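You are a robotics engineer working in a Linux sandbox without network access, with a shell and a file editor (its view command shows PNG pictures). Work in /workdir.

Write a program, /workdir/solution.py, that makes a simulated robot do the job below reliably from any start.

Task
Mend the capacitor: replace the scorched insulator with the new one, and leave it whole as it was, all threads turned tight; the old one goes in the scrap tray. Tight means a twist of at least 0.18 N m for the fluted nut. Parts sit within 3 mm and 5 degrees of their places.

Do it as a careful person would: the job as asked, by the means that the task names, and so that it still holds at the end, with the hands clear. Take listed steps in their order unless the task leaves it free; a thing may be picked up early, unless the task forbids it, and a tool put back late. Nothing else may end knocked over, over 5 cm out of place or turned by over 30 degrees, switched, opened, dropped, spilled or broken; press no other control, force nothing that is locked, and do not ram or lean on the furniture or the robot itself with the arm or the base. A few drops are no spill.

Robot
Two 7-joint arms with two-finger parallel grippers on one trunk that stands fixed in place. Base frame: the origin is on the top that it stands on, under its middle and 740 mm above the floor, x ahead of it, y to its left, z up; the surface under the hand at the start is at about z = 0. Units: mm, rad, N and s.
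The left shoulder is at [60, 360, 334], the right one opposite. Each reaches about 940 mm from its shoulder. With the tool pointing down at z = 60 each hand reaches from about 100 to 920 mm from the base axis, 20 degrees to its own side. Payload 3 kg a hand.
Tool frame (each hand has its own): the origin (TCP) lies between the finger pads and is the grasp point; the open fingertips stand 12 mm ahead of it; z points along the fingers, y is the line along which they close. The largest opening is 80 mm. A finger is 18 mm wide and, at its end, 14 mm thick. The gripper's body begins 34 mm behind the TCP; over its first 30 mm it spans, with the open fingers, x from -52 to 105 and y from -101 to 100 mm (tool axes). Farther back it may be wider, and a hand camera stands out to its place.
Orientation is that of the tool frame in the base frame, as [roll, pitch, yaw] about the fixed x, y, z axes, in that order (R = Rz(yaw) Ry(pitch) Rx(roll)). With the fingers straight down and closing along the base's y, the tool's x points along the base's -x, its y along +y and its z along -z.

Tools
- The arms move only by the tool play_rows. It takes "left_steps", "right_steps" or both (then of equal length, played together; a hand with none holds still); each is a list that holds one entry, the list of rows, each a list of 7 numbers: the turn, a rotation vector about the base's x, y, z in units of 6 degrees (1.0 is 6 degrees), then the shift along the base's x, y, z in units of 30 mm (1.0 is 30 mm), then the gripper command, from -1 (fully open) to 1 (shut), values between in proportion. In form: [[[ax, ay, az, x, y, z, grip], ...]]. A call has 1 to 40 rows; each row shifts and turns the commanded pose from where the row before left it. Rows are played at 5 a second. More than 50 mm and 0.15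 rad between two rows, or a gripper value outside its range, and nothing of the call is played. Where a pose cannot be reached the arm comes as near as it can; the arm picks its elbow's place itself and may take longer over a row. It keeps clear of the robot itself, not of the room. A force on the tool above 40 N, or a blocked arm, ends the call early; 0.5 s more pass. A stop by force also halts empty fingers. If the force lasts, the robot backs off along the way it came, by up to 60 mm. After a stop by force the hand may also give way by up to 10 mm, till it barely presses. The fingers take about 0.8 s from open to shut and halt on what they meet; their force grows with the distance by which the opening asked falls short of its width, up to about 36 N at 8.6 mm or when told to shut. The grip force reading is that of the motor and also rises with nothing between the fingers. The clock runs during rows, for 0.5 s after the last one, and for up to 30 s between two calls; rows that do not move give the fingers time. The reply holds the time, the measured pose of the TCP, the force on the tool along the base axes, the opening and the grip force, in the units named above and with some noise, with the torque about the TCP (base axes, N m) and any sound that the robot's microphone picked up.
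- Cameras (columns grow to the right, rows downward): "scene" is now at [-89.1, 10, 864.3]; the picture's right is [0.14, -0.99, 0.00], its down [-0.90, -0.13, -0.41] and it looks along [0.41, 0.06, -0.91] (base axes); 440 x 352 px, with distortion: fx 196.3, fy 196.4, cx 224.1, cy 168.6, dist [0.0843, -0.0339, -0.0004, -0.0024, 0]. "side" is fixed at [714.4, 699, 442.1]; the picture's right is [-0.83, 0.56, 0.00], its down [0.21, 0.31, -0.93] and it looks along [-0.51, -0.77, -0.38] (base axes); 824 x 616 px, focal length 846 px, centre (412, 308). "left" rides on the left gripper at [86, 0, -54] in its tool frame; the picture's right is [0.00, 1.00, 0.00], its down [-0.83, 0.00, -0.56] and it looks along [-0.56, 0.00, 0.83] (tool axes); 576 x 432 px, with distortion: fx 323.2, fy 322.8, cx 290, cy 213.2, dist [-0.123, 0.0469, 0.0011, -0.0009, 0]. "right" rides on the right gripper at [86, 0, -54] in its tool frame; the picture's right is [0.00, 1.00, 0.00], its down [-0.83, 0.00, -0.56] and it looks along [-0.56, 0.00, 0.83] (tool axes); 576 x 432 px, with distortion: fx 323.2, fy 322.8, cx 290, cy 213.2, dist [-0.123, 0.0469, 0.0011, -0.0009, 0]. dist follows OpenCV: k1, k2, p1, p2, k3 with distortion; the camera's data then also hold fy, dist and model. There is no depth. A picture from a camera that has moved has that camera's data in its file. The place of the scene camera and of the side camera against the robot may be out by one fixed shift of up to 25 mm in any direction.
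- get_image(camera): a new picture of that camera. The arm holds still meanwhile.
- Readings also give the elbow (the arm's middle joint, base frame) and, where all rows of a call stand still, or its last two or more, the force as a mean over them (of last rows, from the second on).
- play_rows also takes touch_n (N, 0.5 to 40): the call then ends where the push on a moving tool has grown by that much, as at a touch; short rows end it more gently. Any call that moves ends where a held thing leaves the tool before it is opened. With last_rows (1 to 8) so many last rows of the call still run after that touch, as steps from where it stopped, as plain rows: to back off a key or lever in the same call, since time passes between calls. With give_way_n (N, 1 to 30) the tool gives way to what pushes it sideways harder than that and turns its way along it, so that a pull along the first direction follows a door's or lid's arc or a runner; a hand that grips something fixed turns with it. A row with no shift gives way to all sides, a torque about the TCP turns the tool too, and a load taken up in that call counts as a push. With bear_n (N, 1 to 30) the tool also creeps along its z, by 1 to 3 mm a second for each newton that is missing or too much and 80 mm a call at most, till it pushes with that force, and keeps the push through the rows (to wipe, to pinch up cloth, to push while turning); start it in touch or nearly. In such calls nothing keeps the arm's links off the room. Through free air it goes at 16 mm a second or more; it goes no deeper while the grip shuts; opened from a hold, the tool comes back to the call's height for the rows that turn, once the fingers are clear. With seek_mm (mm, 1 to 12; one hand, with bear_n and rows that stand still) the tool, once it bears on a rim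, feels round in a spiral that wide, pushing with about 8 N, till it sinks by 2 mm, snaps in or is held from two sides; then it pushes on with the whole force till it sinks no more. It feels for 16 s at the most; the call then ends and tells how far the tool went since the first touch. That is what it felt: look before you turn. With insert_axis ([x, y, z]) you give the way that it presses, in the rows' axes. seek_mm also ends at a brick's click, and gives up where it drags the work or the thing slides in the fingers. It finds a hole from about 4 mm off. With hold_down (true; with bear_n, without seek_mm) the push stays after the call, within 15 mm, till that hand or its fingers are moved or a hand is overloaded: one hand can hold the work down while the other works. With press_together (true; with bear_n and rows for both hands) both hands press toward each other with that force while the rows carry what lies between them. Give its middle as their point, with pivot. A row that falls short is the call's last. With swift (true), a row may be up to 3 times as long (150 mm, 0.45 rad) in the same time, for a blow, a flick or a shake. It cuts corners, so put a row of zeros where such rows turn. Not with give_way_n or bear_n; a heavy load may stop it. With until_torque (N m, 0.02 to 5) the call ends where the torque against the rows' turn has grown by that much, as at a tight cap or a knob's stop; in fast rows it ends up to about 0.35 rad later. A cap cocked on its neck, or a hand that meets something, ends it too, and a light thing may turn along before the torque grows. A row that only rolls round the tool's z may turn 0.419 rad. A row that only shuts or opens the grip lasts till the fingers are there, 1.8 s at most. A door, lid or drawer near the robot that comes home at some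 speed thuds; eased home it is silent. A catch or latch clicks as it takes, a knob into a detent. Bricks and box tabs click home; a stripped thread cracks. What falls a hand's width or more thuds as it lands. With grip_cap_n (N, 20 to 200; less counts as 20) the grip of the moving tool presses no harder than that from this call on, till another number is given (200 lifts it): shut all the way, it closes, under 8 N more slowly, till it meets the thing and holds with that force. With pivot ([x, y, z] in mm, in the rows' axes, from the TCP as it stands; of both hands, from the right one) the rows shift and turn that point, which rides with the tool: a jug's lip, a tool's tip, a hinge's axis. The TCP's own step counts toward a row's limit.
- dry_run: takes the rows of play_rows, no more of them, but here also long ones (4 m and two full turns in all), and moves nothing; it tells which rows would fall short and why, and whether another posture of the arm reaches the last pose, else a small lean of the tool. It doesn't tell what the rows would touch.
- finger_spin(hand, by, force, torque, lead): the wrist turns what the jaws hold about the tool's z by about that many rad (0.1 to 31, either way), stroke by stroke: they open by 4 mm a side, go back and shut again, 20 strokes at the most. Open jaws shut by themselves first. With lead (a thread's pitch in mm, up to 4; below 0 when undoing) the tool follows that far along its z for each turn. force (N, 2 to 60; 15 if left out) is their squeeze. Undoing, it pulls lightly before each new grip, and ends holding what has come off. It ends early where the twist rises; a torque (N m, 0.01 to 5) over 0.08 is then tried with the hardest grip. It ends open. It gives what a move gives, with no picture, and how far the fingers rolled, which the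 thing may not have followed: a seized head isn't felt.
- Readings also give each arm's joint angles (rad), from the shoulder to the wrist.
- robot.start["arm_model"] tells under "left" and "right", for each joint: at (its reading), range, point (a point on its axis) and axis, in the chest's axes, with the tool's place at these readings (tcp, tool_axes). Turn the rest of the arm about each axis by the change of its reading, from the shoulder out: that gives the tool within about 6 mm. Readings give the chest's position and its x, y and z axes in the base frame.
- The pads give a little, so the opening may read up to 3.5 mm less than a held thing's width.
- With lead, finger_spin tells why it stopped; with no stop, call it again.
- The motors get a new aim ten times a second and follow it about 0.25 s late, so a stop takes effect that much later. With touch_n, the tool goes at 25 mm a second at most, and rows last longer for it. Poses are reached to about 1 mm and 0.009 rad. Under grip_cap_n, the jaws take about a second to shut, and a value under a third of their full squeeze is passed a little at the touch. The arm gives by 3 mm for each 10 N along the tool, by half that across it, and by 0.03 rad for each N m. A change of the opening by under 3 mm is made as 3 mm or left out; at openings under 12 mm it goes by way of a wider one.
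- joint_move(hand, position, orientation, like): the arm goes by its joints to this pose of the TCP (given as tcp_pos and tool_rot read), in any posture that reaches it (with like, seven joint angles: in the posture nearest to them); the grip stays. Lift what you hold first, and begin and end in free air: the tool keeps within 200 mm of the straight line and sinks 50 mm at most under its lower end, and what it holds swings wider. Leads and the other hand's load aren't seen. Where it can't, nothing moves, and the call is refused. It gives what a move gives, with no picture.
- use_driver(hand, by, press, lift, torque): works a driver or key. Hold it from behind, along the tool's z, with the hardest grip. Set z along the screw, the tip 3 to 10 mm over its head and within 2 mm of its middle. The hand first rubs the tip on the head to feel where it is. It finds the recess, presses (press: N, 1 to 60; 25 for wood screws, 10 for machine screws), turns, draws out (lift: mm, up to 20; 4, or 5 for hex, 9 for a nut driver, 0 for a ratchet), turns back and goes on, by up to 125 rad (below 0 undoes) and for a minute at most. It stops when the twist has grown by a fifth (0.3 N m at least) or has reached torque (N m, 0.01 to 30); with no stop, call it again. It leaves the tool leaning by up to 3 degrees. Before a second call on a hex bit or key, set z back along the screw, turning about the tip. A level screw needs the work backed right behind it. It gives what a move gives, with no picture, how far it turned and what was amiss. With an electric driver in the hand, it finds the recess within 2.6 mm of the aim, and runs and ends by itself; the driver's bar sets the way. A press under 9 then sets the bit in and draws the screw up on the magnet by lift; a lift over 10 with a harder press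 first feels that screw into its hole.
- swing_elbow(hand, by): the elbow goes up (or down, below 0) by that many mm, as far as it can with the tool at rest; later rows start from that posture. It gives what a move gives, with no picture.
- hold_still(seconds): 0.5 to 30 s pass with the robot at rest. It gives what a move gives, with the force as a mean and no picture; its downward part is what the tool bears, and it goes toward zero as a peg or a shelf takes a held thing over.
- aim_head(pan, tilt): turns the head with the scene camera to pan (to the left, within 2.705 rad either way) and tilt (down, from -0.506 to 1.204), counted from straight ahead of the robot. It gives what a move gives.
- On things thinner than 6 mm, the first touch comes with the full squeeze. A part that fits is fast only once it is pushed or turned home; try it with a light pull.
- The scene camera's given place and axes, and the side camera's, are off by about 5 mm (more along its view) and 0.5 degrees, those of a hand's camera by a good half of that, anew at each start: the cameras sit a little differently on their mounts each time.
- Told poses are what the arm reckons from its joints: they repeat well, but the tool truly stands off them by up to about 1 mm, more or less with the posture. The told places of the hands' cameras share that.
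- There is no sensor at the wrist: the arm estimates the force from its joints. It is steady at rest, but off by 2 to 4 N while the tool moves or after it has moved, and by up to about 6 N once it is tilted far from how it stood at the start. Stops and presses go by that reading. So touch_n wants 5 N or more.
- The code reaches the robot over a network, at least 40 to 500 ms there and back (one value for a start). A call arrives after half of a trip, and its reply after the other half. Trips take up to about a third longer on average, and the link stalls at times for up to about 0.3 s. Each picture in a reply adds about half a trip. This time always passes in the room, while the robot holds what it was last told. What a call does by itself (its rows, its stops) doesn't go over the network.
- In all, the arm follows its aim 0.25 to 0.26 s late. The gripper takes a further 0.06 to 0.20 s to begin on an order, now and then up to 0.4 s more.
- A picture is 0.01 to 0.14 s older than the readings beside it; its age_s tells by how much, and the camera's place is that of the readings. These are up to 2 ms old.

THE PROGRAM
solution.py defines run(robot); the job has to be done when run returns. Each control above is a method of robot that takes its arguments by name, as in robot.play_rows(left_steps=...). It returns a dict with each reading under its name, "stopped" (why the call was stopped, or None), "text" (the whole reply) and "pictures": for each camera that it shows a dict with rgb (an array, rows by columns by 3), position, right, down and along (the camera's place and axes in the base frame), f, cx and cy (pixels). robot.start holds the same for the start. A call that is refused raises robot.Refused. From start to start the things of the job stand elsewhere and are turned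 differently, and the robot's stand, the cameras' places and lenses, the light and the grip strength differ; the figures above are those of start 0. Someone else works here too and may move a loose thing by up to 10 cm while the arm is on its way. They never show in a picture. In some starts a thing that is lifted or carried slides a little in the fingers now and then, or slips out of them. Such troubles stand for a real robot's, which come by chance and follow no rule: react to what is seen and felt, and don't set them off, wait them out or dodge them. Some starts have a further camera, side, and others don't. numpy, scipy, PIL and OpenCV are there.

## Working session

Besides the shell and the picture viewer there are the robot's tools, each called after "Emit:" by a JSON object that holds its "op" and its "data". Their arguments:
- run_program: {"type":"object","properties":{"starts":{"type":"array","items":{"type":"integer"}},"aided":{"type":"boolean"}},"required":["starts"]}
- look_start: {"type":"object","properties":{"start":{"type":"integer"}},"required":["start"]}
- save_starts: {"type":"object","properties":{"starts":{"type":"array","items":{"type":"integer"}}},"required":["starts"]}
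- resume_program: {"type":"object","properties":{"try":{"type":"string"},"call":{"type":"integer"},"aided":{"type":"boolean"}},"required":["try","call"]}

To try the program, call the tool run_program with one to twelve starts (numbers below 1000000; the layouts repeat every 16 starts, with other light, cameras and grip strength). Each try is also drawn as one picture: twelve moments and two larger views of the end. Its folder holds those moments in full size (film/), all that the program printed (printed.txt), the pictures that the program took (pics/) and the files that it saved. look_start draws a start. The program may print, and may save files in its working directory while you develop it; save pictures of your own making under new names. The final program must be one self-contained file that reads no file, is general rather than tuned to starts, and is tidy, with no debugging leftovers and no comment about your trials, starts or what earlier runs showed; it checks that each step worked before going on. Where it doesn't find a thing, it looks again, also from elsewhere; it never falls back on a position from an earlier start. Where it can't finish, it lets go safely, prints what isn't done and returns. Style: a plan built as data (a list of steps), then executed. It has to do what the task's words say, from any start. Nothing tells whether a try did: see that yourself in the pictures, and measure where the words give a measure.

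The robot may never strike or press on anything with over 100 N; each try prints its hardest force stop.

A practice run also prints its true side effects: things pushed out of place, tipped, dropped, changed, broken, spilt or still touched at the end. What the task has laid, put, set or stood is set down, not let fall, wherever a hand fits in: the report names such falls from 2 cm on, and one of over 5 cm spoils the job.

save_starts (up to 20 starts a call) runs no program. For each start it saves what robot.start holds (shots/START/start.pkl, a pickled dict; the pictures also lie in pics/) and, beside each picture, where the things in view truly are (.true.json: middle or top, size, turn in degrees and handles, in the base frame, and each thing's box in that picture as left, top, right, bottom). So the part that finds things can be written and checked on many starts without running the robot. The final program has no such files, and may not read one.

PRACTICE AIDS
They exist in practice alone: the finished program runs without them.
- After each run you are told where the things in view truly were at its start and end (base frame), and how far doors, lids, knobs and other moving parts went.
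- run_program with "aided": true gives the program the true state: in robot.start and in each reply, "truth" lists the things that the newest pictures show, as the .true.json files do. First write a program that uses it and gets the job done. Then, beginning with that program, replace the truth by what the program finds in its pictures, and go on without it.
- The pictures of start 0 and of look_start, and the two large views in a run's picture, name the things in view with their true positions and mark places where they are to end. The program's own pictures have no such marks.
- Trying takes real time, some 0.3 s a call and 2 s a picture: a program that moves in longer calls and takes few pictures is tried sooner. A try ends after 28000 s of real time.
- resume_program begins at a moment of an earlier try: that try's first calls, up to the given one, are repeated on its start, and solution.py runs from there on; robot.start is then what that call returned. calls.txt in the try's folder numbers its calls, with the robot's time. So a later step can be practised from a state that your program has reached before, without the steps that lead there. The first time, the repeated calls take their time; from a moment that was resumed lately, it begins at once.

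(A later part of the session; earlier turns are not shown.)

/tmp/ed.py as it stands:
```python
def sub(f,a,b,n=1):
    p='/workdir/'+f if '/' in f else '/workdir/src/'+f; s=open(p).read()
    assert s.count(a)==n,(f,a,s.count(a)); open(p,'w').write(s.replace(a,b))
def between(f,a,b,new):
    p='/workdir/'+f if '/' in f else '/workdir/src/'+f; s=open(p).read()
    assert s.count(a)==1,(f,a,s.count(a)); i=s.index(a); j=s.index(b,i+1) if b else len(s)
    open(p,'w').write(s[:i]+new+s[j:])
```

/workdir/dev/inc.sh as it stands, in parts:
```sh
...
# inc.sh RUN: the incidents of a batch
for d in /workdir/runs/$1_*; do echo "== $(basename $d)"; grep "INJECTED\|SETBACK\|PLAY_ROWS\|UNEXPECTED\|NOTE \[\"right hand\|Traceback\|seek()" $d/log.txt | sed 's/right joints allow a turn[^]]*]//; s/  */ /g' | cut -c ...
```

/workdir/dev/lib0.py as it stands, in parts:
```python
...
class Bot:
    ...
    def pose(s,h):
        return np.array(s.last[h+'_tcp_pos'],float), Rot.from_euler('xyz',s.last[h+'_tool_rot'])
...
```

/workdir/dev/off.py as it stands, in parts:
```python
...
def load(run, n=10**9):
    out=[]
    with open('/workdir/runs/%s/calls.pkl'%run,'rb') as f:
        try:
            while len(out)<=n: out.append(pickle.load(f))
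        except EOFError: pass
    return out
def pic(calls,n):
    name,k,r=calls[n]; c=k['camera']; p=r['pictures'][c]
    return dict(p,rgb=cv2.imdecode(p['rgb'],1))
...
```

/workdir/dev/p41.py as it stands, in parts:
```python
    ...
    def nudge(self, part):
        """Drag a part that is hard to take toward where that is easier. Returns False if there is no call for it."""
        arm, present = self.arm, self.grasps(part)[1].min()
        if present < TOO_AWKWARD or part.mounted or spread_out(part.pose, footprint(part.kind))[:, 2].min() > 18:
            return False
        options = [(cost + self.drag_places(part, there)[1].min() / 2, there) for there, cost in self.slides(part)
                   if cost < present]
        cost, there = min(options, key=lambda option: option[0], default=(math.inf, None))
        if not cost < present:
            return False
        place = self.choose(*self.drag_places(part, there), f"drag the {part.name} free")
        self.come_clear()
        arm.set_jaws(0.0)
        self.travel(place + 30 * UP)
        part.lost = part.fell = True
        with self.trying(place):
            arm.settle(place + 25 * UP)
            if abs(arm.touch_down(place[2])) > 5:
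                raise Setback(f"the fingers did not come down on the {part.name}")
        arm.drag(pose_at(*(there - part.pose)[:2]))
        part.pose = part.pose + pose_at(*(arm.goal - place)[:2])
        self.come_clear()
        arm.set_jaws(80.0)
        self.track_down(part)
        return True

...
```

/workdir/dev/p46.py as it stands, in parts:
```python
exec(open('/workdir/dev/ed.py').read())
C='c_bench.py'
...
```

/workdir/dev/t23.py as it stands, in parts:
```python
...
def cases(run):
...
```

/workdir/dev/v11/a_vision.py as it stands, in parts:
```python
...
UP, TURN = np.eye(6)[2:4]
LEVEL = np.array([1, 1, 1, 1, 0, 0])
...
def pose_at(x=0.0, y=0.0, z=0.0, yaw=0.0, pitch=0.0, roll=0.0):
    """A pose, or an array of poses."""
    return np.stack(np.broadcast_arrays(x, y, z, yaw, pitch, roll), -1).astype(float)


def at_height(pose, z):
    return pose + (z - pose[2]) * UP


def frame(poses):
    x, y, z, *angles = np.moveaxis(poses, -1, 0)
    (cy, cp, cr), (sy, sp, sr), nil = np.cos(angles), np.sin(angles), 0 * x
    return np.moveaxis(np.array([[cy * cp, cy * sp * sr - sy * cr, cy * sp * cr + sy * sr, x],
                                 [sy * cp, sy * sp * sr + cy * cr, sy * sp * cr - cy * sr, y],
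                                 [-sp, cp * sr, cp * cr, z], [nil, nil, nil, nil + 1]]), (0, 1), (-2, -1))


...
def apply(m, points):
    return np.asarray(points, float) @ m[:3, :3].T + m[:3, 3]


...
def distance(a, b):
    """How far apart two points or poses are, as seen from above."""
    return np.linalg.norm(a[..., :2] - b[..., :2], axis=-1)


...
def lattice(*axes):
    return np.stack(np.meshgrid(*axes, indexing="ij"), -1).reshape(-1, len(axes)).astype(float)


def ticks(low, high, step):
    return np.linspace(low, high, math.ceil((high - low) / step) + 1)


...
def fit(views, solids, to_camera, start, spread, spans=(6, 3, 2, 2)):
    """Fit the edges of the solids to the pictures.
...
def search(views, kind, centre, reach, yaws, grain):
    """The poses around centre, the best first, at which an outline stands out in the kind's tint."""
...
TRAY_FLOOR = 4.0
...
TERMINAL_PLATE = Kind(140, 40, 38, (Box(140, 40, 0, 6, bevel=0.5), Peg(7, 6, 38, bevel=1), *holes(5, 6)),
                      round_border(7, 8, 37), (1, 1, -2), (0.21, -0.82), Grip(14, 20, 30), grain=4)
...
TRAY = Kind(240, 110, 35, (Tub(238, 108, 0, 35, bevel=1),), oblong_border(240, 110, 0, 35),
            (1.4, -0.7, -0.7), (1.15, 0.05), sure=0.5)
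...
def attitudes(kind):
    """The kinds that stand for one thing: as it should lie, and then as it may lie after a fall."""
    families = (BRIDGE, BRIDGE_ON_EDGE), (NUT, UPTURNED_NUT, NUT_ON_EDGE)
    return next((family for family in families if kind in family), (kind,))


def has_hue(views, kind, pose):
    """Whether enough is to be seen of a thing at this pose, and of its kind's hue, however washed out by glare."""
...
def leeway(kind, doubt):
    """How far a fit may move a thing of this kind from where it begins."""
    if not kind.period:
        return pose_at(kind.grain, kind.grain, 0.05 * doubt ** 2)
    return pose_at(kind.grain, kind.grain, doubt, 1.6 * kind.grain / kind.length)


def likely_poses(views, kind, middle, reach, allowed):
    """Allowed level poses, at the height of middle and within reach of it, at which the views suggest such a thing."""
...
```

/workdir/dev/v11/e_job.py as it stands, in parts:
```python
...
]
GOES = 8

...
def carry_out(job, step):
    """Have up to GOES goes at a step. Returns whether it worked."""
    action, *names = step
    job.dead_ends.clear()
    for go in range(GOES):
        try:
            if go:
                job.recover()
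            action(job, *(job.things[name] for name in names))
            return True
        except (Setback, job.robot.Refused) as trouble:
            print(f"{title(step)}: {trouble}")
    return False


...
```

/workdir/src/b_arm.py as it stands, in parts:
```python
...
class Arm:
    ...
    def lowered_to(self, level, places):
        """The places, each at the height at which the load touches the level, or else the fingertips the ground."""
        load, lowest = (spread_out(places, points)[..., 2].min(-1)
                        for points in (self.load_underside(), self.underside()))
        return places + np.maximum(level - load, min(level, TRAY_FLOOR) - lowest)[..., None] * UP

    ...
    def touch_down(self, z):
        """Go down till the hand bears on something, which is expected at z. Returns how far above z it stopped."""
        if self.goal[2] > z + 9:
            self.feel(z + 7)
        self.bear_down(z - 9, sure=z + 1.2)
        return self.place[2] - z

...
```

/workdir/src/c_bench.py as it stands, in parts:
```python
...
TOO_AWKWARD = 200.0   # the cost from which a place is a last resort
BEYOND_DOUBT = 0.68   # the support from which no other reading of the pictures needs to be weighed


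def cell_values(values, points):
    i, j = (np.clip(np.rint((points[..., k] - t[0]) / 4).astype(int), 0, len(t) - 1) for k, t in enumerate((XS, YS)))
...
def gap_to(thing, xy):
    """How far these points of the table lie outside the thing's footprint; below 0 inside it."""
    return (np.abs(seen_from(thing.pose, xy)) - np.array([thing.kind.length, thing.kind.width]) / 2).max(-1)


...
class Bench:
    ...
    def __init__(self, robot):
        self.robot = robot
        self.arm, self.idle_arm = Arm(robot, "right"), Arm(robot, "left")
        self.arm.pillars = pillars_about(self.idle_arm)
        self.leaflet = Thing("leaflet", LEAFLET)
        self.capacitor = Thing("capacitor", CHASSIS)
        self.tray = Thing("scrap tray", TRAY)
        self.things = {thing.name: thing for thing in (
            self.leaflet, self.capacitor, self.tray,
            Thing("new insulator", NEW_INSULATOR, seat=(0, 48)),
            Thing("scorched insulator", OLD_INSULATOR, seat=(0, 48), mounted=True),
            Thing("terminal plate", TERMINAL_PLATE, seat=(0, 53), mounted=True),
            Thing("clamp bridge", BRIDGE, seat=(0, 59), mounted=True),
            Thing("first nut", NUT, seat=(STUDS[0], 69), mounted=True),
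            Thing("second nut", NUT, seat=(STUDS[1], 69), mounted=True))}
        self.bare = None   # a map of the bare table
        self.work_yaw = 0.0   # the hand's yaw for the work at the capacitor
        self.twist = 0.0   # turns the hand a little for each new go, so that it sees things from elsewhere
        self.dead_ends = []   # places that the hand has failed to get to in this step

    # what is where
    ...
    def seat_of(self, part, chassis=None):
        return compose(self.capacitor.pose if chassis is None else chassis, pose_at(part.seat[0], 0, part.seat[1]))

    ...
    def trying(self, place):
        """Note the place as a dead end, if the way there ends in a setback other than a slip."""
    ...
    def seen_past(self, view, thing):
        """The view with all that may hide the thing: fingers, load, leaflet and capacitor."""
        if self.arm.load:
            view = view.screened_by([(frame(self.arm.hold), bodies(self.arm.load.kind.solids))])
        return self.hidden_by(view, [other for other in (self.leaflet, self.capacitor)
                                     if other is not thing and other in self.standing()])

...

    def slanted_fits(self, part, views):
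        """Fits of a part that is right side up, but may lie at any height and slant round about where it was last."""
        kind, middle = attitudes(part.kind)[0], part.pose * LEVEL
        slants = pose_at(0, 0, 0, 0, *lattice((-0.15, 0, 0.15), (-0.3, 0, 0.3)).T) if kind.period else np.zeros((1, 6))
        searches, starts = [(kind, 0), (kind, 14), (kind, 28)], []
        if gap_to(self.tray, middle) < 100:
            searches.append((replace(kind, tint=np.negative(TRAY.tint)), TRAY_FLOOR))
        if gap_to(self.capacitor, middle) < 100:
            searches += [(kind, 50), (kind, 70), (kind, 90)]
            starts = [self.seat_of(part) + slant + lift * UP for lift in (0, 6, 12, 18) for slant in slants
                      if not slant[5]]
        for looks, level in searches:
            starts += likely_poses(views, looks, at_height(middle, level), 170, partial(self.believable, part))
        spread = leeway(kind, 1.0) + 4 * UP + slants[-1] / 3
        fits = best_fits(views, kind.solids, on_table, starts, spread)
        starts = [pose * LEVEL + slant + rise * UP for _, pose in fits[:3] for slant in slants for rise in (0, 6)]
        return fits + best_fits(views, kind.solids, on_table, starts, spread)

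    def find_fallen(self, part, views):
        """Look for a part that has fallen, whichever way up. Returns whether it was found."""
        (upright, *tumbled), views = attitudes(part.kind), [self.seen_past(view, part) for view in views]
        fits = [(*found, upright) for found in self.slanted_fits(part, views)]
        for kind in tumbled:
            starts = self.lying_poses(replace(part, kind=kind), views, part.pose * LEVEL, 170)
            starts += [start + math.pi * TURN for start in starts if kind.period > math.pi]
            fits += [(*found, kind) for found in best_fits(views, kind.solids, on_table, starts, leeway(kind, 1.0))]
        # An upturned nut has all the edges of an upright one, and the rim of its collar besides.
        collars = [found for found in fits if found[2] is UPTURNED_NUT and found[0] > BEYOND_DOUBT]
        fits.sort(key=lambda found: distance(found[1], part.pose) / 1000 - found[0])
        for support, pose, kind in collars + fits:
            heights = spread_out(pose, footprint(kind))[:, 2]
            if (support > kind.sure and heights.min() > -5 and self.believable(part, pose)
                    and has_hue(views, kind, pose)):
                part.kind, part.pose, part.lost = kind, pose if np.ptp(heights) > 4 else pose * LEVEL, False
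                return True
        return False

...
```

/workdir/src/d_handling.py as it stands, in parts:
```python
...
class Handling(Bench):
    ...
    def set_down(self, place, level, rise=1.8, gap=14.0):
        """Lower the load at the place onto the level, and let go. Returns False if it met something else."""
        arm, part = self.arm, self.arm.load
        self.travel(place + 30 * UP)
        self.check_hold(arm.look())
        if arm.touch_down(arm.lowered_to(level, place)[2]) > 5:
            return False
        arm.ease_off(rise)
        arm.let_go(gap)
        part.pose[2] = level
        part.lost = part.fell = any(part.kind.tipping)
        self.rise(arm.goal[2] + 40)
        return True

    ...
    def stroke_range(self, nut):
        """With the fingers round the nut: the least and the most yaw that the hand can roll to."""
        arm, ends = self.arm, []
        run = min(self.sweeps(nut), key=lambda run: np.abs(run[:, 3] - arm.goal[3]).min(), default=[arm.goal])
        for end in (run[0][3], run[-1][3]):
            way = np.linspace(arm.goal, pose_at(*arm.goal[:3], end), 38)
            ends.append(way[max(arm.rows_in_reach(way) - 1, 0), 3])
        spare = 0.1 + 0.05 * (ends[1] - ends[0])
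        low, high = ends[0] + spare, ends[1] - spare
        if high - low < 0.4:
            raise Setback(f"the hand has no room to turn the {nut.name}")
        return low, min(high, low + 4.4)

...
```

```bash
cd /workdir; awk '$1>=305 && $1<=345' runs/044_start76/log.txt | grep -v "PIC right" | sed 's/right joints allow a turn[^]]*]//; s/  */ /g' | cut -c1-200 | sed -n '6,40p'; echo ...; awk '$1>=463 && $1<=490' runs/044_start76/log.txt | grep -v "PIC right" | sed 's/right joints allow a turn[^]]*]//; s/  */ /g' | cut -c1-200 | head -24; python3 - <<'E'
import pickle
f=open('/workdir/runs/044_start75/calls.pkl','rb'); C=[]
try:
    while True: C.append(pickle.load(f))
except EOFError: pass
for n in (822,823,824,828,833,838,842,844,858,859,862,864):
    nm,k,r=C[n]; print(n,nm,r.get('right_joint angles'),r.get('right_elbow'),r.get('right_tcp_pos'),r['text'][:160].replace('\n','/') if nm=='dry_run' else '')
E
```

```text
 311 426.9 feel(79.11) -> False at [236.3 206.2 78.9 4.517 0.004 0.004] F [-1.5, 0.7, 0.0]
 312 428.2 feel(73.11,pace=2) -> False at [236.7 206.1 73.4 4.517 0.004 0.004] F [-1.7, -0.7, -1.1]
 313 429.3 lift_off(terminal plate)
 313 429.3 take_up(terminal plate) -> None hold [-0.3 -0.0 -20.2 -0.015 -0.006 -0.000] w 13.7 f 43.2
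 314 432.5 feel(122.11,pace=4,force=12) -> False at [236.8 205.5 122.4 4.517 0.006 0.004] F [-1.8, 0.4, -2.6]
 315 432.5 check_hold(view) -> True 0.97[-0.1 0.1 -20.1 -0.014 0.003 -0.001] hold [-0.1 0.1 -20.1 -0.014 0.003 -0.001] TRUE d=[-0. 0.7] dz=0 dyaw=-0 tilt=0
 315 432.5 lay_aside(terminal plate)
 316 432.5 choose(arr(2135, 6),arr(2135,),lay the terminal plate aside) -> [68.1 160.0 20.1 1.962 -0.003 0.001] cheapest 57
 316 432.5 set_down([68.1 160.0 20.1 1.962 -0.003 0.001],0.00)
 319 439.8 travel([68.1 160.0 50.1 1.962 -0.003 0.001]) -> None at [68.1 159.6 64.9 1.969 -0.002 0.004] q [1.56, 0.41, -0.01, 2.32, 0.02, 0.41, -0.43]
 320 439.8 check_hold(view) -> True 0.98[-0.0 -0.1 -20.1 -0.020 -0.002 -0.006] hold [-0.0 -0.1 -20.1 -0.020 -0.002 -0.006] TRUE d=[-0.9 0.6] dz=-0 dyaw=-0 tilt=0
 321 440.9 NOTE ["right hand out of reach, approached as far as the arm can: row 2 (row 2: the arm would meet the robot's body; short by 4.0 mm and 0.0 rad)"]
 321 440.9 SETBACK the right arm was stopped: out of reach
 321 440.9 recover()
 323 442.1 check_hold(view) -> True 0.96[-0.0 -0.1 -20.1 -0.021 -0.001 -0.007] hold [-0.0 -0.1 -20.1 -0.021 -0.001 -0.007] TRUE d=[-0.6 0.1] dz=-0 dyaw=-0 tilt=0
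 323 442.1 lay_aside(terminal plate)
 324 442.1 choose(arr(2135, 6),arr(2135,),lay the terminal plate aside) -> [68.0 160.1 20.1 1.969 0.001 0.007] cheapest 57
 324 442.1 set_down([68.0 160.1 20.1 1.969 0.001 0.007],0.00)
 326 444.5 travel([68.0 160.1 50.1 1.969 0.001 0.007]) -> None at [68.2 160.1 64.5 1.969 -0.002 0.004] q [1.56, 0.41, -0.01, 2.32, 0.02, 0.41, -0.43]
 327 444.5 check_hold(view) -> True 0.96[-0.1 -0.1 -20.1 -0.021 -0.001 -0.008] hold [-0.1 -0.1 -20.1 -0.021 -0.001 -0.008] TRUE d=[-0.7 0.1] dz=0 dyaw=-0 tilt=0
 328 446.8 feel(27.15) -> False at [68.5 160.3 27.2 1.969 -0.002 0.004] F [-1.9, -0.2, -1.6]
 329 448.8 feel(11.15,pace=1.50,force=6.50) -> True at [68.3 159.9 20.4 1.969 -0.002 0.002] F [-2.0, -0.2, 0.8]
 329 448.8 touch_down(20.15) -> 0.25 
 332 451.8 feel(32.21,force=12) -> False at [68.2 160.1 32.1 1.960 -0.002 0.004] F [-0.6, 0.1, -0.7]
 333 453.2 ===== scrap scorched insulator real 766 cpu 34
 333 453.2 fetch(scorched insulator)
 333 453.2 approach(scorched insulator)
 334 453.2 choose(arr(175, 6),arr(175,),grip the scorched insulator) -> [236.8 205.7 51.8 1.360] cheapest 0
 339 459.7 travel([236.8 205.7 146.8 1.360]) -> None at [237.1 205.6 146.9 1.358 -0.000 0.002] q [1.42, 0.39, -0.16, 2.06, 0.1, 0.7, -0.16]
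 340 459.7 recognise(capacitor,(view)) -> True 0.85[236.4 205.3 -0.0 -1.781] TRUE d=[-0.6 0.2] dz=0 dyaw=-0 tilt=0
 342 464.1 feel(91.74) -> False at [236.6 205.5 91.5 1.358 -0.000 0.002] F [-1.4, 0.0, -1.6]
 343 464.1 recognise(capacitor,(view)) -> True 0.88[236.6 205.6 0.2 -1.781] TRUE d=[-0.3 0.5] dz=0 dyaw=-0 tilt=0
 344 465.1 settle([236.7 205.5 92.1 1.360]) -> None e [-0.2 -0.1 -0.4 -0.002 -0.000 0.002] trim [0.0 0.0 0.0 0.000]
 345 467.0 feel(58.05) -> False at [236.8 206.0 57.2 1.358 -0.000 0.002] F [-0.4, -0.6, 0.4]
...
 463 598.4 NOTE ["right hand out of reach, approached as far as the arm can: row 5 (row 5: the arm would meet the robot's body; short by 5.0 mm and 0.0 rad)"]
 463 598.4 SETBACK the right arm was stopped: out of reach
 463 598.4 recover()
 464 599.2 NOTE ["right hand out of reach, approached as far as the arm can: row 1 (row 1: the arm would meet the robot's body; short by 4.0 mm and 0.0 rad)"]
 465 599.9 SETBACK the right arm was stopped: out of reach
 465 599.9 recover()
 466 601.3 fetch(terminal plate)
 466 601.3 approach(terminal plate)
 467 601.3 choose(arr(1605, 6),arr(1605,),grip the terminal plate) -> [68.1 160.0 20.0 2.342] cheapest 10
 470 604.8 travel([68.1 160.0 115.0 2.342]) -> None at [68.6 160.0 114.9 2.345 -0.000 0.002] q [1.39, 0.29, 0.16, 2.33, -0.09, 0.53, -0.73]
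 471 604.8 recognise(terminal plate,(view)) -> True 0.97[68.2 159.9 0.2 1.947] TRUE d=[-0.8 -0.1] dz=0 dyaw=-0 tilt=0
 473 609.5 feel(60.00) -> False at [68.4 159.9 59.5 2.343 -0.000 0.002] F [-1.0, -0.7, -1.3]
 474 609.5 recognise(terminal plate,(view)) -> True 0.99[68.2 159.9 0.1 1.945] TRUE d=[-0.8 -0.1] dz=0 dyaw=-1 tilt=0
 475 610.4 settle([68.2 159.9 60.0 2.345]) -> None e [0.1 -0.1 -0.3 -0.003 -0.000 0.002] trim [0.0 0.0 0.0 0.000]
 476 612.8 feel(26.00) -> False at [68.4 159.9 25.2 2.343 -0.000 0.002] F [-1.0, -0.7, -0.9]
 477 614.1 feel(20.00,pace=2) -> False at [68.6 159.5 19.0 2.343 -0.000 0.002] F [-0.7, -0.8, -0.6]
 478 615.3 lift_off(terminal plate)
 478 615.3 take_up(terminal plate) -> None hold [0.4 0.0 -18.9 -0.397 -0.001 -0.000] w 14.0 f 42.3
 479 617.2 feel(45.00,pace=4,force=12) -> False at [67.9 159.8 44.0 2.343 -0.000 0.002] F [-1.8, -0.5, -2.4]
 480 617.2 check_hold(view) -> True 0.96[0.0 -0.0 -18.5 -0.399 -0.003 0.000] hold [0.0 -0.0 -18.5 -0.399 -0.003 0.000] TRUE d=[-0.1 -0.2] dz=0 dyaw=-1 tilt=0
 480 617.2 lower_onto_studs(terminal plate)
 480 617.2 aim_at(capacitor,<bound method Handling.seat_places of <<run_path>.Job object at 0x7f8f135978c0>>)
 481 617.2 choose(arr(7, 6),[inf inf inf inf 37.699 inf inf],bring the terminal plate to the capacitor) -> [236.2 204.8 71.8 1.760 0.002 0.001] cheapest 38
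 482 617.2 choose(arr(4000, 6),arr(4000,),look from) -> [137.8 160.5 150.0 1.760] cheapest 3
822 play_rows [1.051, 0.773, 0.265, 1.595, -0.264, 0.808, -2.819] [179.0, -108.1, 505.0] [263.2, 304.0, 89.6] 
823 play_rows [1.051, 0.773, 0.265, 1.595, -0.262, 0.808, -2.819] [179.0, -108.1, 505.0] [262.6, 304.4, 89.5] 
824 play_rows [1.049, 0.773, 0.265, 1.597, -0.262, 0.808, -2.819] [179.0, -108.1, 505.0] [262.6, 304.4, 89.5] 
828 play_rows [1.059, 0.777, 0.253, 1.595, -0.248, 0.803, -2.833] [178.1, -107.1, 503.0] [263.5, 303.9, 86.2] 
833 play_rows [1.728, 0.85, -0.548, 1.581, 0.532, 0.866, 1.134] [58.0, -73.1, 490.0] [262.3, 303.6, 87.8] 
838 play_rows [1.714, 0.843, -0.529, 1.588, 0.524, 0.85, 1.14] [61.0, -73.9, 490.9] [262.4, 303.6, 87.0] 
842 play_rows [1.044, 0.782, 0.274, 1.59, -0.267, 0.812, -2.813] [181.0, -108.0, 501.9] [261.9, 304.1, 86.2] 
844 play_rows [1.717, 0.848, -0.532, 1.583, 0.522, 0.855, 1.063] [59.9, -73.1, 490.1] [262.1, 303.5, 85.3] 
858 dry_run None None None every row is in reach
859 dry_run None None None every row is in reach
862 play_rows [0.974, 0.792, 0.356, 1.604, -0.356, 0.805, -2.763] [192.9, -112.9, 501.1] [261.7, 302.9, 85.5] 
864 play_rows [1.634, 0.817, -0.429, 1.59, 0.424, 0.826, 1.127] [77.0, -77.1, 495.9] [263.2, 303.5, 84.4] 
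```

```bash
cd /workdir; cat dev/t40.py; cat dev/off.py; grep -n "PIC right" runs/044_start70/log.txt | awk '$2>=490 && $2<=522 {printf "%s ", $2}'; grep "recognise(capacitor\|recognise(scrap\|recognise(leaflet\|recognise(scorched" runs/044_start70/log.txt | awk '$1<505' | tail -6 | cut -c1-140; ls runs/044_start70/pics/*right.png | wc -l; grep -c "PIC right" runs/044_start70/log.txt
```

```text
exec(open('/workdir/dev/t23.py').read().split("def one(run)")[0])
KN={id(v):k for k,v in list(globals().items()) if isinstance(v,Kind)}
def one(run):
    o=[]; bf=best_fits
    for run,n0,job,part,views,t in cases(run):
        if part.kind not in (NUT,BRIDGE): continue
        rec={}; fam=attitudes(part.kind)
        def spy(views,solids,*a):
            r=bf(views,solids,*a); k=next(k for k in fam if k.solids==solids)
            rec.setdefault(k,[]).extend(r); return r
        globals()['best_fits']=spy
        t0=time.time(); ok=job.find_fallen(part,views); globals()['best_fits']=bf
        c=apply(frame(part.pose),[0,0,part.kind.height/2]); near=lambda x: t and distance(x,np.array(t['centre'],float))<20
        o.append('%s %3d %-14s e%s yaw %.2f true z%s t%s  %s %.0fs'%(run[1:3]+run[9:],n0,KN[id(part.kind)] if ok else 'NONE',np.round(c-t['centre'],1) if t else None,part.pose[3],t and t['centre'][2],t and t['tilt'],
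            ' '.join('%.2f'%max([s for s,x in rec.get(k,[]) if near(x)],default=0) for k in fam)+(' rev %.2f'%max([s for s,x in rec[part.kind] if abs(wrap(x[3]-part.pose[3]))>2],default=0) if part.kind is NUT_ON_EDGE else ''),time.time()-t0))
    return o
if __name__=='__main__':
    from multiprocessing import Pool
    runs=sys.argv[1:] or [p.split('/')[-2] for p in sorted(glob.glob('/workdir/runs/029*/calls.pkl')+glob.glob('/workdir/runs/03[2345]*/calls.pkl'))]
    with Pool(2) as P: R=sum(P.map(one,runs,1),[])
    print('\n'.join(R))
"""Offline helpers: load a run's calls and the current sources."""
import pickle, cv2, numpy as np, glob, sys
for _f in sorted(glob.glob('/workdir/src/[a-z]_*.py')): exec(compile(open(_f).read(), _f, 'exec'))
def load(run, n=10**9):
    out=[]
    with open('/workdir/runs/%s/calls.pkl'%run,'rb') as f:
        try:
            while len(out)<=n: out.append(pickle.load(f))
        except EOFError: pass
    return out
def pic(calls,n):
    name,k,r=calls[n]; c=k['camera']; p=r['pictures'][c]
    return dict(p,rgb=cv2.imdecode(p['rgb'],1))
def told(calls,side='right'):
    s=calls[0]; return inverse(hand_frame(s,side))@camera_frame(s['pictures'][side])
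def mkview(calls,n,corr):
    name,k,r0=calls[n]; side=k['camera']; t=told(calls,side)
    r=next(c[2] for c in calls[n:0:-1] if isinstance(c[2],dict) and side+'_width' in c[2])
    v=View(pic(calls,n),hand_frame(r,side),frame(np.array(corr,float))@t,[(np.eye(4),fingers(r[side+'_width']))],colour_cast(View(calls[0]['pictures'][side],np.eye(4),t),calls[0][side+'_width'])); v.rgb=pic(calls,n)['rgb']; v.r=r; v.truth=r0.get('truth')
    return v
def draw(v,items,scale=3,crop=None):
    im=cv2.resize(v.rgb[...,::-1],None,fx=scale,fy=scale,interpolation=cv2.INTER_CUBIC).copy()
    for solids,tocam,col in items:
        _,px,_=v.outline(solids,tocam)
        for p in px: cv2.circle(im,tuple(np.int32(np.round((p+0.5)*scale-0.5))),1,col,-1)
    if crop: im=im[crop[1]*scale:crop[3]*scale,crop[0]*scale:crop[2]*scale]
    return im
495 499 504 509 513 518 521  386  591.0   recognise(capacitor,(view)) -> True 0.88[265.9 214.0 0.0 -1.221] TRUE d=[-0.1  0. ] dz=0 dyaw=0 tilt=0
 398  606.8 recognise(capacitor,(view)) -> True 0.94[265.8 213.6 0.3 -1.222] TRUE d=[-0.3 -0.4] dz=0 dyaw=-0 tilt=0
 419  631.0   recognise(capacitor,(view)) -> True 0.91[266.5 214.0 0.0 -1.220] TRUE d=[ 0.2 -0.2] dz=-0 dyaw=0 tilt=0
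 437  655.5   recognise(capacitor,(view,view,view)) -> True 0.83[266.4 213.8 -0.3 -1.220] TRUE d=[ 0.2 -0.3] dz=-1 dyaw=0 tilt=0
 457  681.2   recognise(capacitor,(view)) -> True 0.80[266.2 214.4 0.7 -1.217] TRUE d=[0.1 0.5] dz=1 dyaw=0 tilt=0
 470  697.9 recognise(capacitor,(view)) -> True 0.95[265.9 214.4 0.0 -1.220] TRUE d=[-0.2  0.4] dz=-0 dyaw=0 tilt=0
138
137
```

```bash
cd /workdir; sed -n '1,/def one/p' dev/t23.py; python3 - <<'E'
exec(open('/workdir/dev/off.py').read())
from PIL import Image
ims=[]
for run,ns in (('044_start70',(495,499,504,521)),('044_start67',(401,405,409,675))):
    C=load(run,690)
    for n in ns:
        while C[n][0]!='get_image': n+=1
        ims.append(cv2.resize(pic(C,n)['rgb'],None,fx=.62,fy=.62,interpolation=cv2.INTER_AREA))
Image.fromarray(np.vstack([np.hstack(ims[:4]),np.hstack(ims[4:])])).save('/workdir/dev/o.png')
E
```

```text
"""Fits of fallen parts on the recorded track_down pictures."""
exec(open('/workdir/dev/t10.py').read().split("if __name__")[0])
NM={"capacitor":"capacitor chassis","first nut":"fluted nut","second nut":"fluted nut"}
def cases(run):
    log=open(f'/workdir/runs/{run}/log.txt',errors='ignore').read(); L=log.split('\n')
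    if 'track_down(' not in log: return
    corr=[float(v) for v in re.search(r'\n *(\d+) .*-> None [\d.]+\[([^\]]*)\].* cam ',log).group(2).split()][-6:]
    calls=load(run); seen=set()
    for i,l in enumerate(L):
        if 'track_down(' not in l: continue
        name=l.split('track_down(')[1][:-1]; n0=int(l.split()[0])
        ns=[n for n in range(n0+1,min(n0+40,len(calls))) if calls[n][0]=='get_image'][:3]
        job=Job(Fake(calls[0])); job.arm.doubt=1.0; last={}
        for n in range(1,ns[-1]+1):
            if calls[n][0]=='get_image':
                for t in calls[n][2].get('truth') or []:
                    if 'centre' in t: last[t['name']]=t
        T=[t for n in ns for t in calls[n][2].get('truth') or [] if 'centre' in t]
        tp=lambda t,k: pose_at(*t['centre'][:2],t['centre'][2]-k.height/2,math.radians(t['yaw']))
        cap=[x for x in L[:i+14] if 'recognise(capacitor' in x and 'True' in x][-1]
        job.capacitor.pose=pose_at(*[float(v) for v in re.search(r'\[([^\]]*)\]',cap.split('True')[1]).group(1).split()[:4]])
        part=job.things[name]
        for q in job.things.values():
            if q is job.capacitor: continue
            c=[t for t in T+[last.get(NM.get(q.name,q.name))] if t and t['name']==NM.get(q.name,q.name)]
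            q.mounted=bool(q.seat) and q is not part and any(np.linalg.norm(tp(t,q.kind)[:3]-job.seat_of(q)[:3])<4 for t in c)
            if c and not q.mounted and q.kind is not NUT: q.pose=tp(c[0],q.kind)
        if job.tray.pose is None: job.tray.pose=pose_at(900,900)
        r=next(c[2] for c in calls[n0:0:-1] if isinstance(c[2],dict) and 'right_tcp_pos' in c[2])
        part.pose=pose_at(*r['right_tcp_pos']); part.lost=part.fell=True
        c=[t for t in T if t['name']==NM.get(name,name)]
        t=min(c,key=lambda t:np.hypot(*(np.array(t['centre'][:2])-part.pose[:2]))+100*(part.kind is NUT and t['centre'][2]==76)) if c else None
        for q in job.things.values():
            if q.kind is NUT and part.kind is NUT and q is not part and not q.mounted:
                c=[u for u in T if u['name']=='fluted nut' and u['centre']!=t['centre'] and u['centre'][2]<30]
                if c: q.pose=tp(c[0],NUT)
        if (name,str(t and t['centre'])) in seen: continue
        seen.add((name,str(t and t['centre'])))
        yield run,n0,job,part,[mkview(calls,n,corr) for n in ns],t
def one(run):
```

View /workdir/dev/o.png

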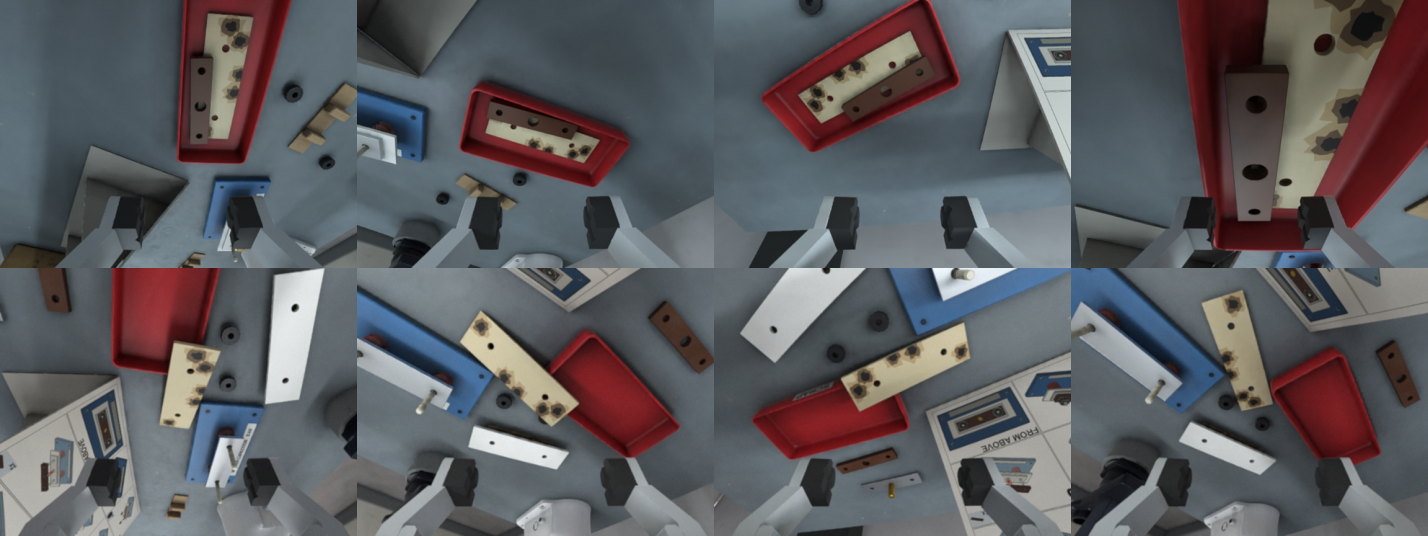

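```bash
cd /workdir; cat > dev/t41.py <<'E'
"""find_fallen on all recorded falls; prints the bad ones."""
exec(open('/workdir/dev/t23.py').read().split("def one(run)")[0])
KN={id(v):k for k,v in list(globals().items()) if isinstance(v,Kind)}
def one(run):
    o=[]
    try:
      for run,n0,job,part,views,t in cases(run):
        if t is None: continue
        t0=time.time(); ok=job.find_fallen(part,views)
        c=apply(frame(part.pose),[0,0,part.kind.height/2]); e=c-t['centre']
        tilt=math.degrees(np.hypot(*part.pose[4:])); tt=t['tilt'] or 0; tt=min(tt,abs(180-tt),abs(90-tt))
        s=fit([job.seen_past(v,part) for v in views],part.kind.solids,on_table,part.pose,pose_at(.01,.01,.01))[0] if ok else 0
        o.append((ok and np.linalg.norm(e)<3.5 and abs(tilt-tt)<4,time.time()-t0,'%s %3d %-14s e%s tilt %.0f true z%s t%s sup %.2f'%(run[1:3]+'_'+run[9:],n0,KN[id(part.kind)] if ok else 'NONE '+part.name,np.round(e,1),tilt,t['centre'][2],t['tilt'],s)))
    except Exception as e: o.append((False,0,'%s error %r'%(run,e)))
    return o
if __name__=='__main__':
    from multiprocessing import Pool
    runs=sys.argv[1:] or [p.split('/')[-2] for p in sorted(glob.glob('/workdir/runs/029*/calls.pkl')+glob.glob('/workdir/runs/03[2345]*/calls.pkl')+glob.glob('/workdir/runs/04[4-9]*/calls.pkl'))]
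    with Pool(2) as P: R=sum(P.map(one,runs,1),[])
    print('\n'.join(r[2] for r in R if not r[0])); print(sum(r[0] for r in R),'good of',len(R),'mean %.1fs max %.1fs'%(np.mean([r[1] for r in R]),max(r[1] for r in R)))
E
time OMP_NUM_THREADS=1 python3 dev/t41.py
```

```text
29_41 313 NONE scorched insulator e[-53.5  11.6 149.8] tilt 0 true z27.0 t102 sup 0.00
44_67 294 NONE terminal plate e[ 49.9   3.8 166.2] tilt 0 true z26.0 t24 sup 0.00
44_67 397 NONE scorched insulator e[ 10.1 -26.  128.1] tilt 0 true z28.0 t17 sup 0.00
44_70 491 NONE clamp bridge e[ 23.5  10.  175.3] tilt 0 true z14.0 t180 sup 0.00
117 good of 121 mean 3.9s max 9.4s
real	4m15.289s
user	8m3.898s
sys	0m1.726s
```

```bash
cd /workdir; cat > dev/t42.py <<'E'
exec(open('/workdir/dev/t23.py').read().split("def one(run)")[0])
for run,want in (('044_start67',(294,397)),('044_start70',(491,))):
    for run,n0,job,part,views,t in cases(run):
        if n0 not in want: continue
        views=[job.seen_past(v,part) for v in views]; kind=part.kind; c=np.array(t['centre'],float)
        print(n0,part.name,t['centre'],t['yaw'],t['tilt'])
        for looks,level in [(kind,0),(kind,14),(kind,28),(replace(kind,tint=np.negative(TRAY.tint)),4)]:
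            P=likely_poses(views,looks,at_height(part.pose*LEVEL,level),170,partial(job.believable,part))
            print('  level',level,[np.round(p[:4],1).tolist() for p in P if distance(p,c)<30][:2],len(P))
        R=[]
        for pi,ro in lattice(ticks(-.45,.45,.15),ticks(-.45,.45,.15)):
            p=pose_at(0,0,0,math.radians(t['yaw']),pi,ro); p[:3]=c-apply(frame(p),[0,0,kind.height/2])
            R.append(fit(views,kind.solids,on_table,p,pose_at(3,3,3,.05,.05,.1)))
        s,p=max(R,key=lambda r:r[0]); print('  best from truth',round(s,2),np.round(p,2),'hue',has_hue(views,kind,p))
        rough=list(islice(search(views,kind,at_height(part.pose*LEVEL,14),170,np.arange(-1.57,1.57,.07) if kind is not TERMINAL_PLATE else np.zeros(1),kind.grain),25))
        print('  rough',[(i,np.round(p[:4],1).tolist(),has_hue(views,kind,p)) for i,p in enumerate(rough) if distance(p,c)<25])
E
OMP_NUM_THREADS=1 python3 dev/t42.py
```

```text
294 terminal plate [134.0, 141.0, 26.0] -82.0 24
  level 0 [[128.7, 140.8, 0.0, -1.6], [128.7, 140.8, 0.0, -1.5]] 35
  level 14 [[134.3, 140.8, 14.0, -1.6], [134.3, 140.8, 14.0, -1.5]] 35
  level 28 [] 35
  level 4 [] 0
  best from truth 0.9 [141.63 141.8    8.28  -1.43  -0.     0.42] hue True
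  rough [(1, [135.9, 140.8, 14.0, 0.0], np.False_), (7, [151.9, 156.8, 14.0, 0.0], np.False_), (15, [119.9, 144.8, 14.0, 0.0], np.False_)]
397 scorched insulator [311.0, 25.0, 28.0] -87.0 17
  level 0 [[303.1, 23.0, 0.0, 1.5], [304.3, 47.0, 0.0, 1.5]] 5
  level 14 [[309.1, 7.4, 14.0, -1.6], [311.5, 37.4, 14.0, -1.5]] 5
  level 28 [[310.3, 14.6, 28.0, -1.5], [312.7, 36.2, 28.0, -1.6]] 5
  level 4 [] 1
  best from truth 0.9 [311.26  24.5   25.58  -1.52  -0.3   -0.02] hue True
  rough [(4, [309.1, 5.0, 14.0, -1.6], np.True_), (7, [309.1, 35.0, 14.0, -1.5], np.True_)]
491 clamp bridge [450.0, -1.0, 14.0] -67.0 180
  level 0 [] 0
  level 14 [] 0
  level 28 [] 0
  level 4 [[435.1, -5.4, 4.0, -0.8]] 2
  best from truth 0.94 [449.64  -1.17   8.67  -1.17  -0.     0.02] hue True
  rough []
```

```bash
cd /workdir; cat > /tmp/e.py <<'E'
exec(open('/workdir/dev/ed.py').read())
between('src/c_bench.py','    def slanted_fits(self, part, views):','    def find_fallen(self','''    def slanted_fits(self, part, views):
        """Fits of a part that is right side up, but may lie at any height and slant round about where it was last."""
        kind, middle = attitudes(part.kind)[0], part.pose * LEVEL
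        slants = pose_at(0, 0, 0, 0, *lattice((-0.15, 0, 0.15), (-0.3, 0, 0.3)).T) if kind.period else np.zeros((1, 6))
        searches, seeds = [(kind, 0), (kind, 14), (kind, 28)], []
        if gap_to(self.tray, middle) < 100:
            searches += [(replace(kind, tint=tint), TRAY_FLOOR + 2) for tint in TINTS_IN_TRAY]
        if gap_to(self.capacitor, middle) < 100:
            searches += [(kind, 50), (kind, 70), (kind, 90)]
            seeds = [self.seat_of(part) + slant + lift * UP for lift in (0, 6, 12, 18) for slant in slants
                     if not slant[5]]
        for looks, level in searches:
            seeds += likely_poses(views, looks, at_height(middle, level), 170, partial(self.believable, part))
        fits_from = partial(best_fits, views, kind.solids, on_table, spread=leeway(kind, 1.0) + 4 * UP + slants[-1] / 3)
        fits = fits_from(seeds)
        fits += fits_from([pose * LEVEL + slant + z * UP for _, pose in fits[:3] for slant in slants for z in (0, 6)])
        if kind.period and max((support for support, _ in fits), default=1) < BEYOND_DOUBT:
            steep = fits_from([seed + slant for seed in seeds for slant in STEEP_SLANTS])
            fits += fits_from([pose + slant / 2 + z * UP for _, pose in steep[:3] for slant in slants for z in (-4, 4)])
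        return fits

''')
sub('src/c_bench.py','''BEYOND_DOUBT = 0.68   # the support from which no other reading of the pictures needs to be weighed
''','''BEYOND_DOUBT = 0.68   # the support from which no other reading of the pictures needs to be weighed
TINTS_IN_TRAY = ((-1.4, 0.7, 0.7), (-2, 0, 0))   # under which a pale and a dark part stand out in the red tray
STEEP_SLANTS = pose_at(pitch=(-0.28, 0.28, 0, 0), roll=(0, 0, -0.4, 0.4))
''')
# later goes keep farther from the ends of the hand's roll; a failed set-down is a dead end
sub('src/c_bench.py','''        self.dead_ends = []   # places that the hand has failed to get to in this step
''','''        self.setbacks = 0   # in this step
        self.dead_ends = []   # places that the hand has failed to get to in this step
''')
sub('src/d_handling.py','''        spare = 0.1 + 0.05 * (ends[1] - ends[0])
''','''        spare = 0.1 + 0.05 * (ends[1] - ends[0]) * min(1 + self.setbacks, 4)
''')
sub('src/d_handling.py','''        if arm.touch_down(arm.lowered_to(level, place)[2]) > 5:
            return False
''','''        with self.trying(place):
            if arm.touch_down(arm.lowered_to(level, place)[2]) > 5:
                return False
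''')
sub('src/e_job.py','''    for go in range(GOES):
        try:
            if go:
''','''    for go in range(GOES):
        job.setbacks = go
        try:
            if go:
''')
sub('src/e_job.py','GOES = 8','GOES = 10')
E
python3 /tmp/e.py; python3 build.py; OMP_NUM_THREADS=1 python3 dev/t41.py 044_start67 044_start70 029_start41
```

```text
2067 lines
44_67 294 NONE terminal plate e[ 49.9   3.8 166.2] tilt 0 true z26.0 t24 sup 0.00
44_67 397 NONE scorched insulator e[ 10.1 -26.  128.1] tilt 0 true z28.0 t17 sup 0.00
44_70 491 NONE clamp bridge e[ 23.5  10.  175.3] tilt 0 true z14.0 t180 sup 0.00
29_41 313 NONE scorched insulator e[-53.5  11.6 149.8] tilt 0 true z27.0 t102 sup 0.00
3 good of 7 mean 6.8s max 9.8s
```

```bash
cd /workdir; ls; wc -l src/*.py solution.py; diff <(cat dev/v11/c_bench.py) src/c_bench.py
```

```text
build.py
dev
pics
runs
shots
solution.py
src
start0
   609 src/a_vision.py
   363 src/b_arm.py
   429 src/c_bench.py
   402 src/d_handling.py
   255 src/e_job.py
  2066 solution.py
  4124 total
8a9,10
> TINTS_IN_TRAY = ((-1.4, 0.7, 0.7), (-2, 0, 0))   # under which a pale and a dark part stand out in the red tray
> STEEP_SLANTS = pose_at(pitch=(-0.28, 0.28, 0, 0), roll=(0, 0, -0.4, 0.4))
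62a65
>         self.setbacks = 0   # in this step
92c95,96
<         for other, level in ((self.tray, TRAY_FLOOR), (self.capacitor, BASE_TOP)):
---
>         rim = [(self.tray, TRAY.height)] if thing.kind is NEW_INSULATOR else []
>         for other, level in [(self.tray, TRAY_FLOOR), (self.capacitor, BASE_TOP), *rim]:
310c314
<         searches, starts = [(kind, 0), (kind, 14), (kind, 28)], []
---
>         searches, seeds = [(kind, 0), (kind, 14), (kind, 28)], []
312c316
<             searches.append((replace(kind, tint=np.negative(TRAY.tint)), TRAY_FLOOR))
---
>             searches += [(replace(kind, tint=tint), TRAY_FLOOR + 2) for tint in TINTS_IN_TRAY]
315,316c319,320
<             starts = [self.seat_of(part) + slant + lift * UP for lift in (0, 6, 12, 18) for slant in slants
<                       if not slant[5]]
---
>             seeds = [self.seat_of(part) + slant + lift * UP for lift in (0, 6, 12, 18) for slant in slants
>                      if not slant[5]]
318,322c322,329
<             starts += likely_poses(views, looks, at_height(middle, level), 170, partial(self.believable, part))
<         spread = leeway(kind, 1.0) + 4 * UP + slants[-1] / 3
<         fits = best_fits(views, kind.solids, on_table, starts, spread)
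<         starts = [pose * LEVEL + slant + rise * UP for _, pose in fits[:3] for slant in slants for rise in (0, 6)]
<         return fits + best_fits(views, kind.solids, on_table, starts, spread)
---
>             seeds += likely_poses(views, looks, at_height(middle, level), 170, partial(self.believable, part))
>         fits_from = partial(best_fits, views, kind.solids, on_table, spread=leeway(kind, 1.0) + 4 * UP + slants[-1] / 3)
>         fits = fits_from(seeds)
>         fits += fits_from([pose * LEVEL + slant + z * UP for _, pose in fits[:3] for slant in slants for z in (0, 6)])
>         if kind.period and max((support for support, _ in fits), default=1) < BEYOND_DOUBT:
>             steep = fits_from([seed + slant for seed in seeds for slant in STEEP_SLANTS])
>             fits += fits_from([pose + slant / 2 + z * UP for _, pose in steep[:3] for slant in slants for z in (-4, 4)])
>         return fits
```

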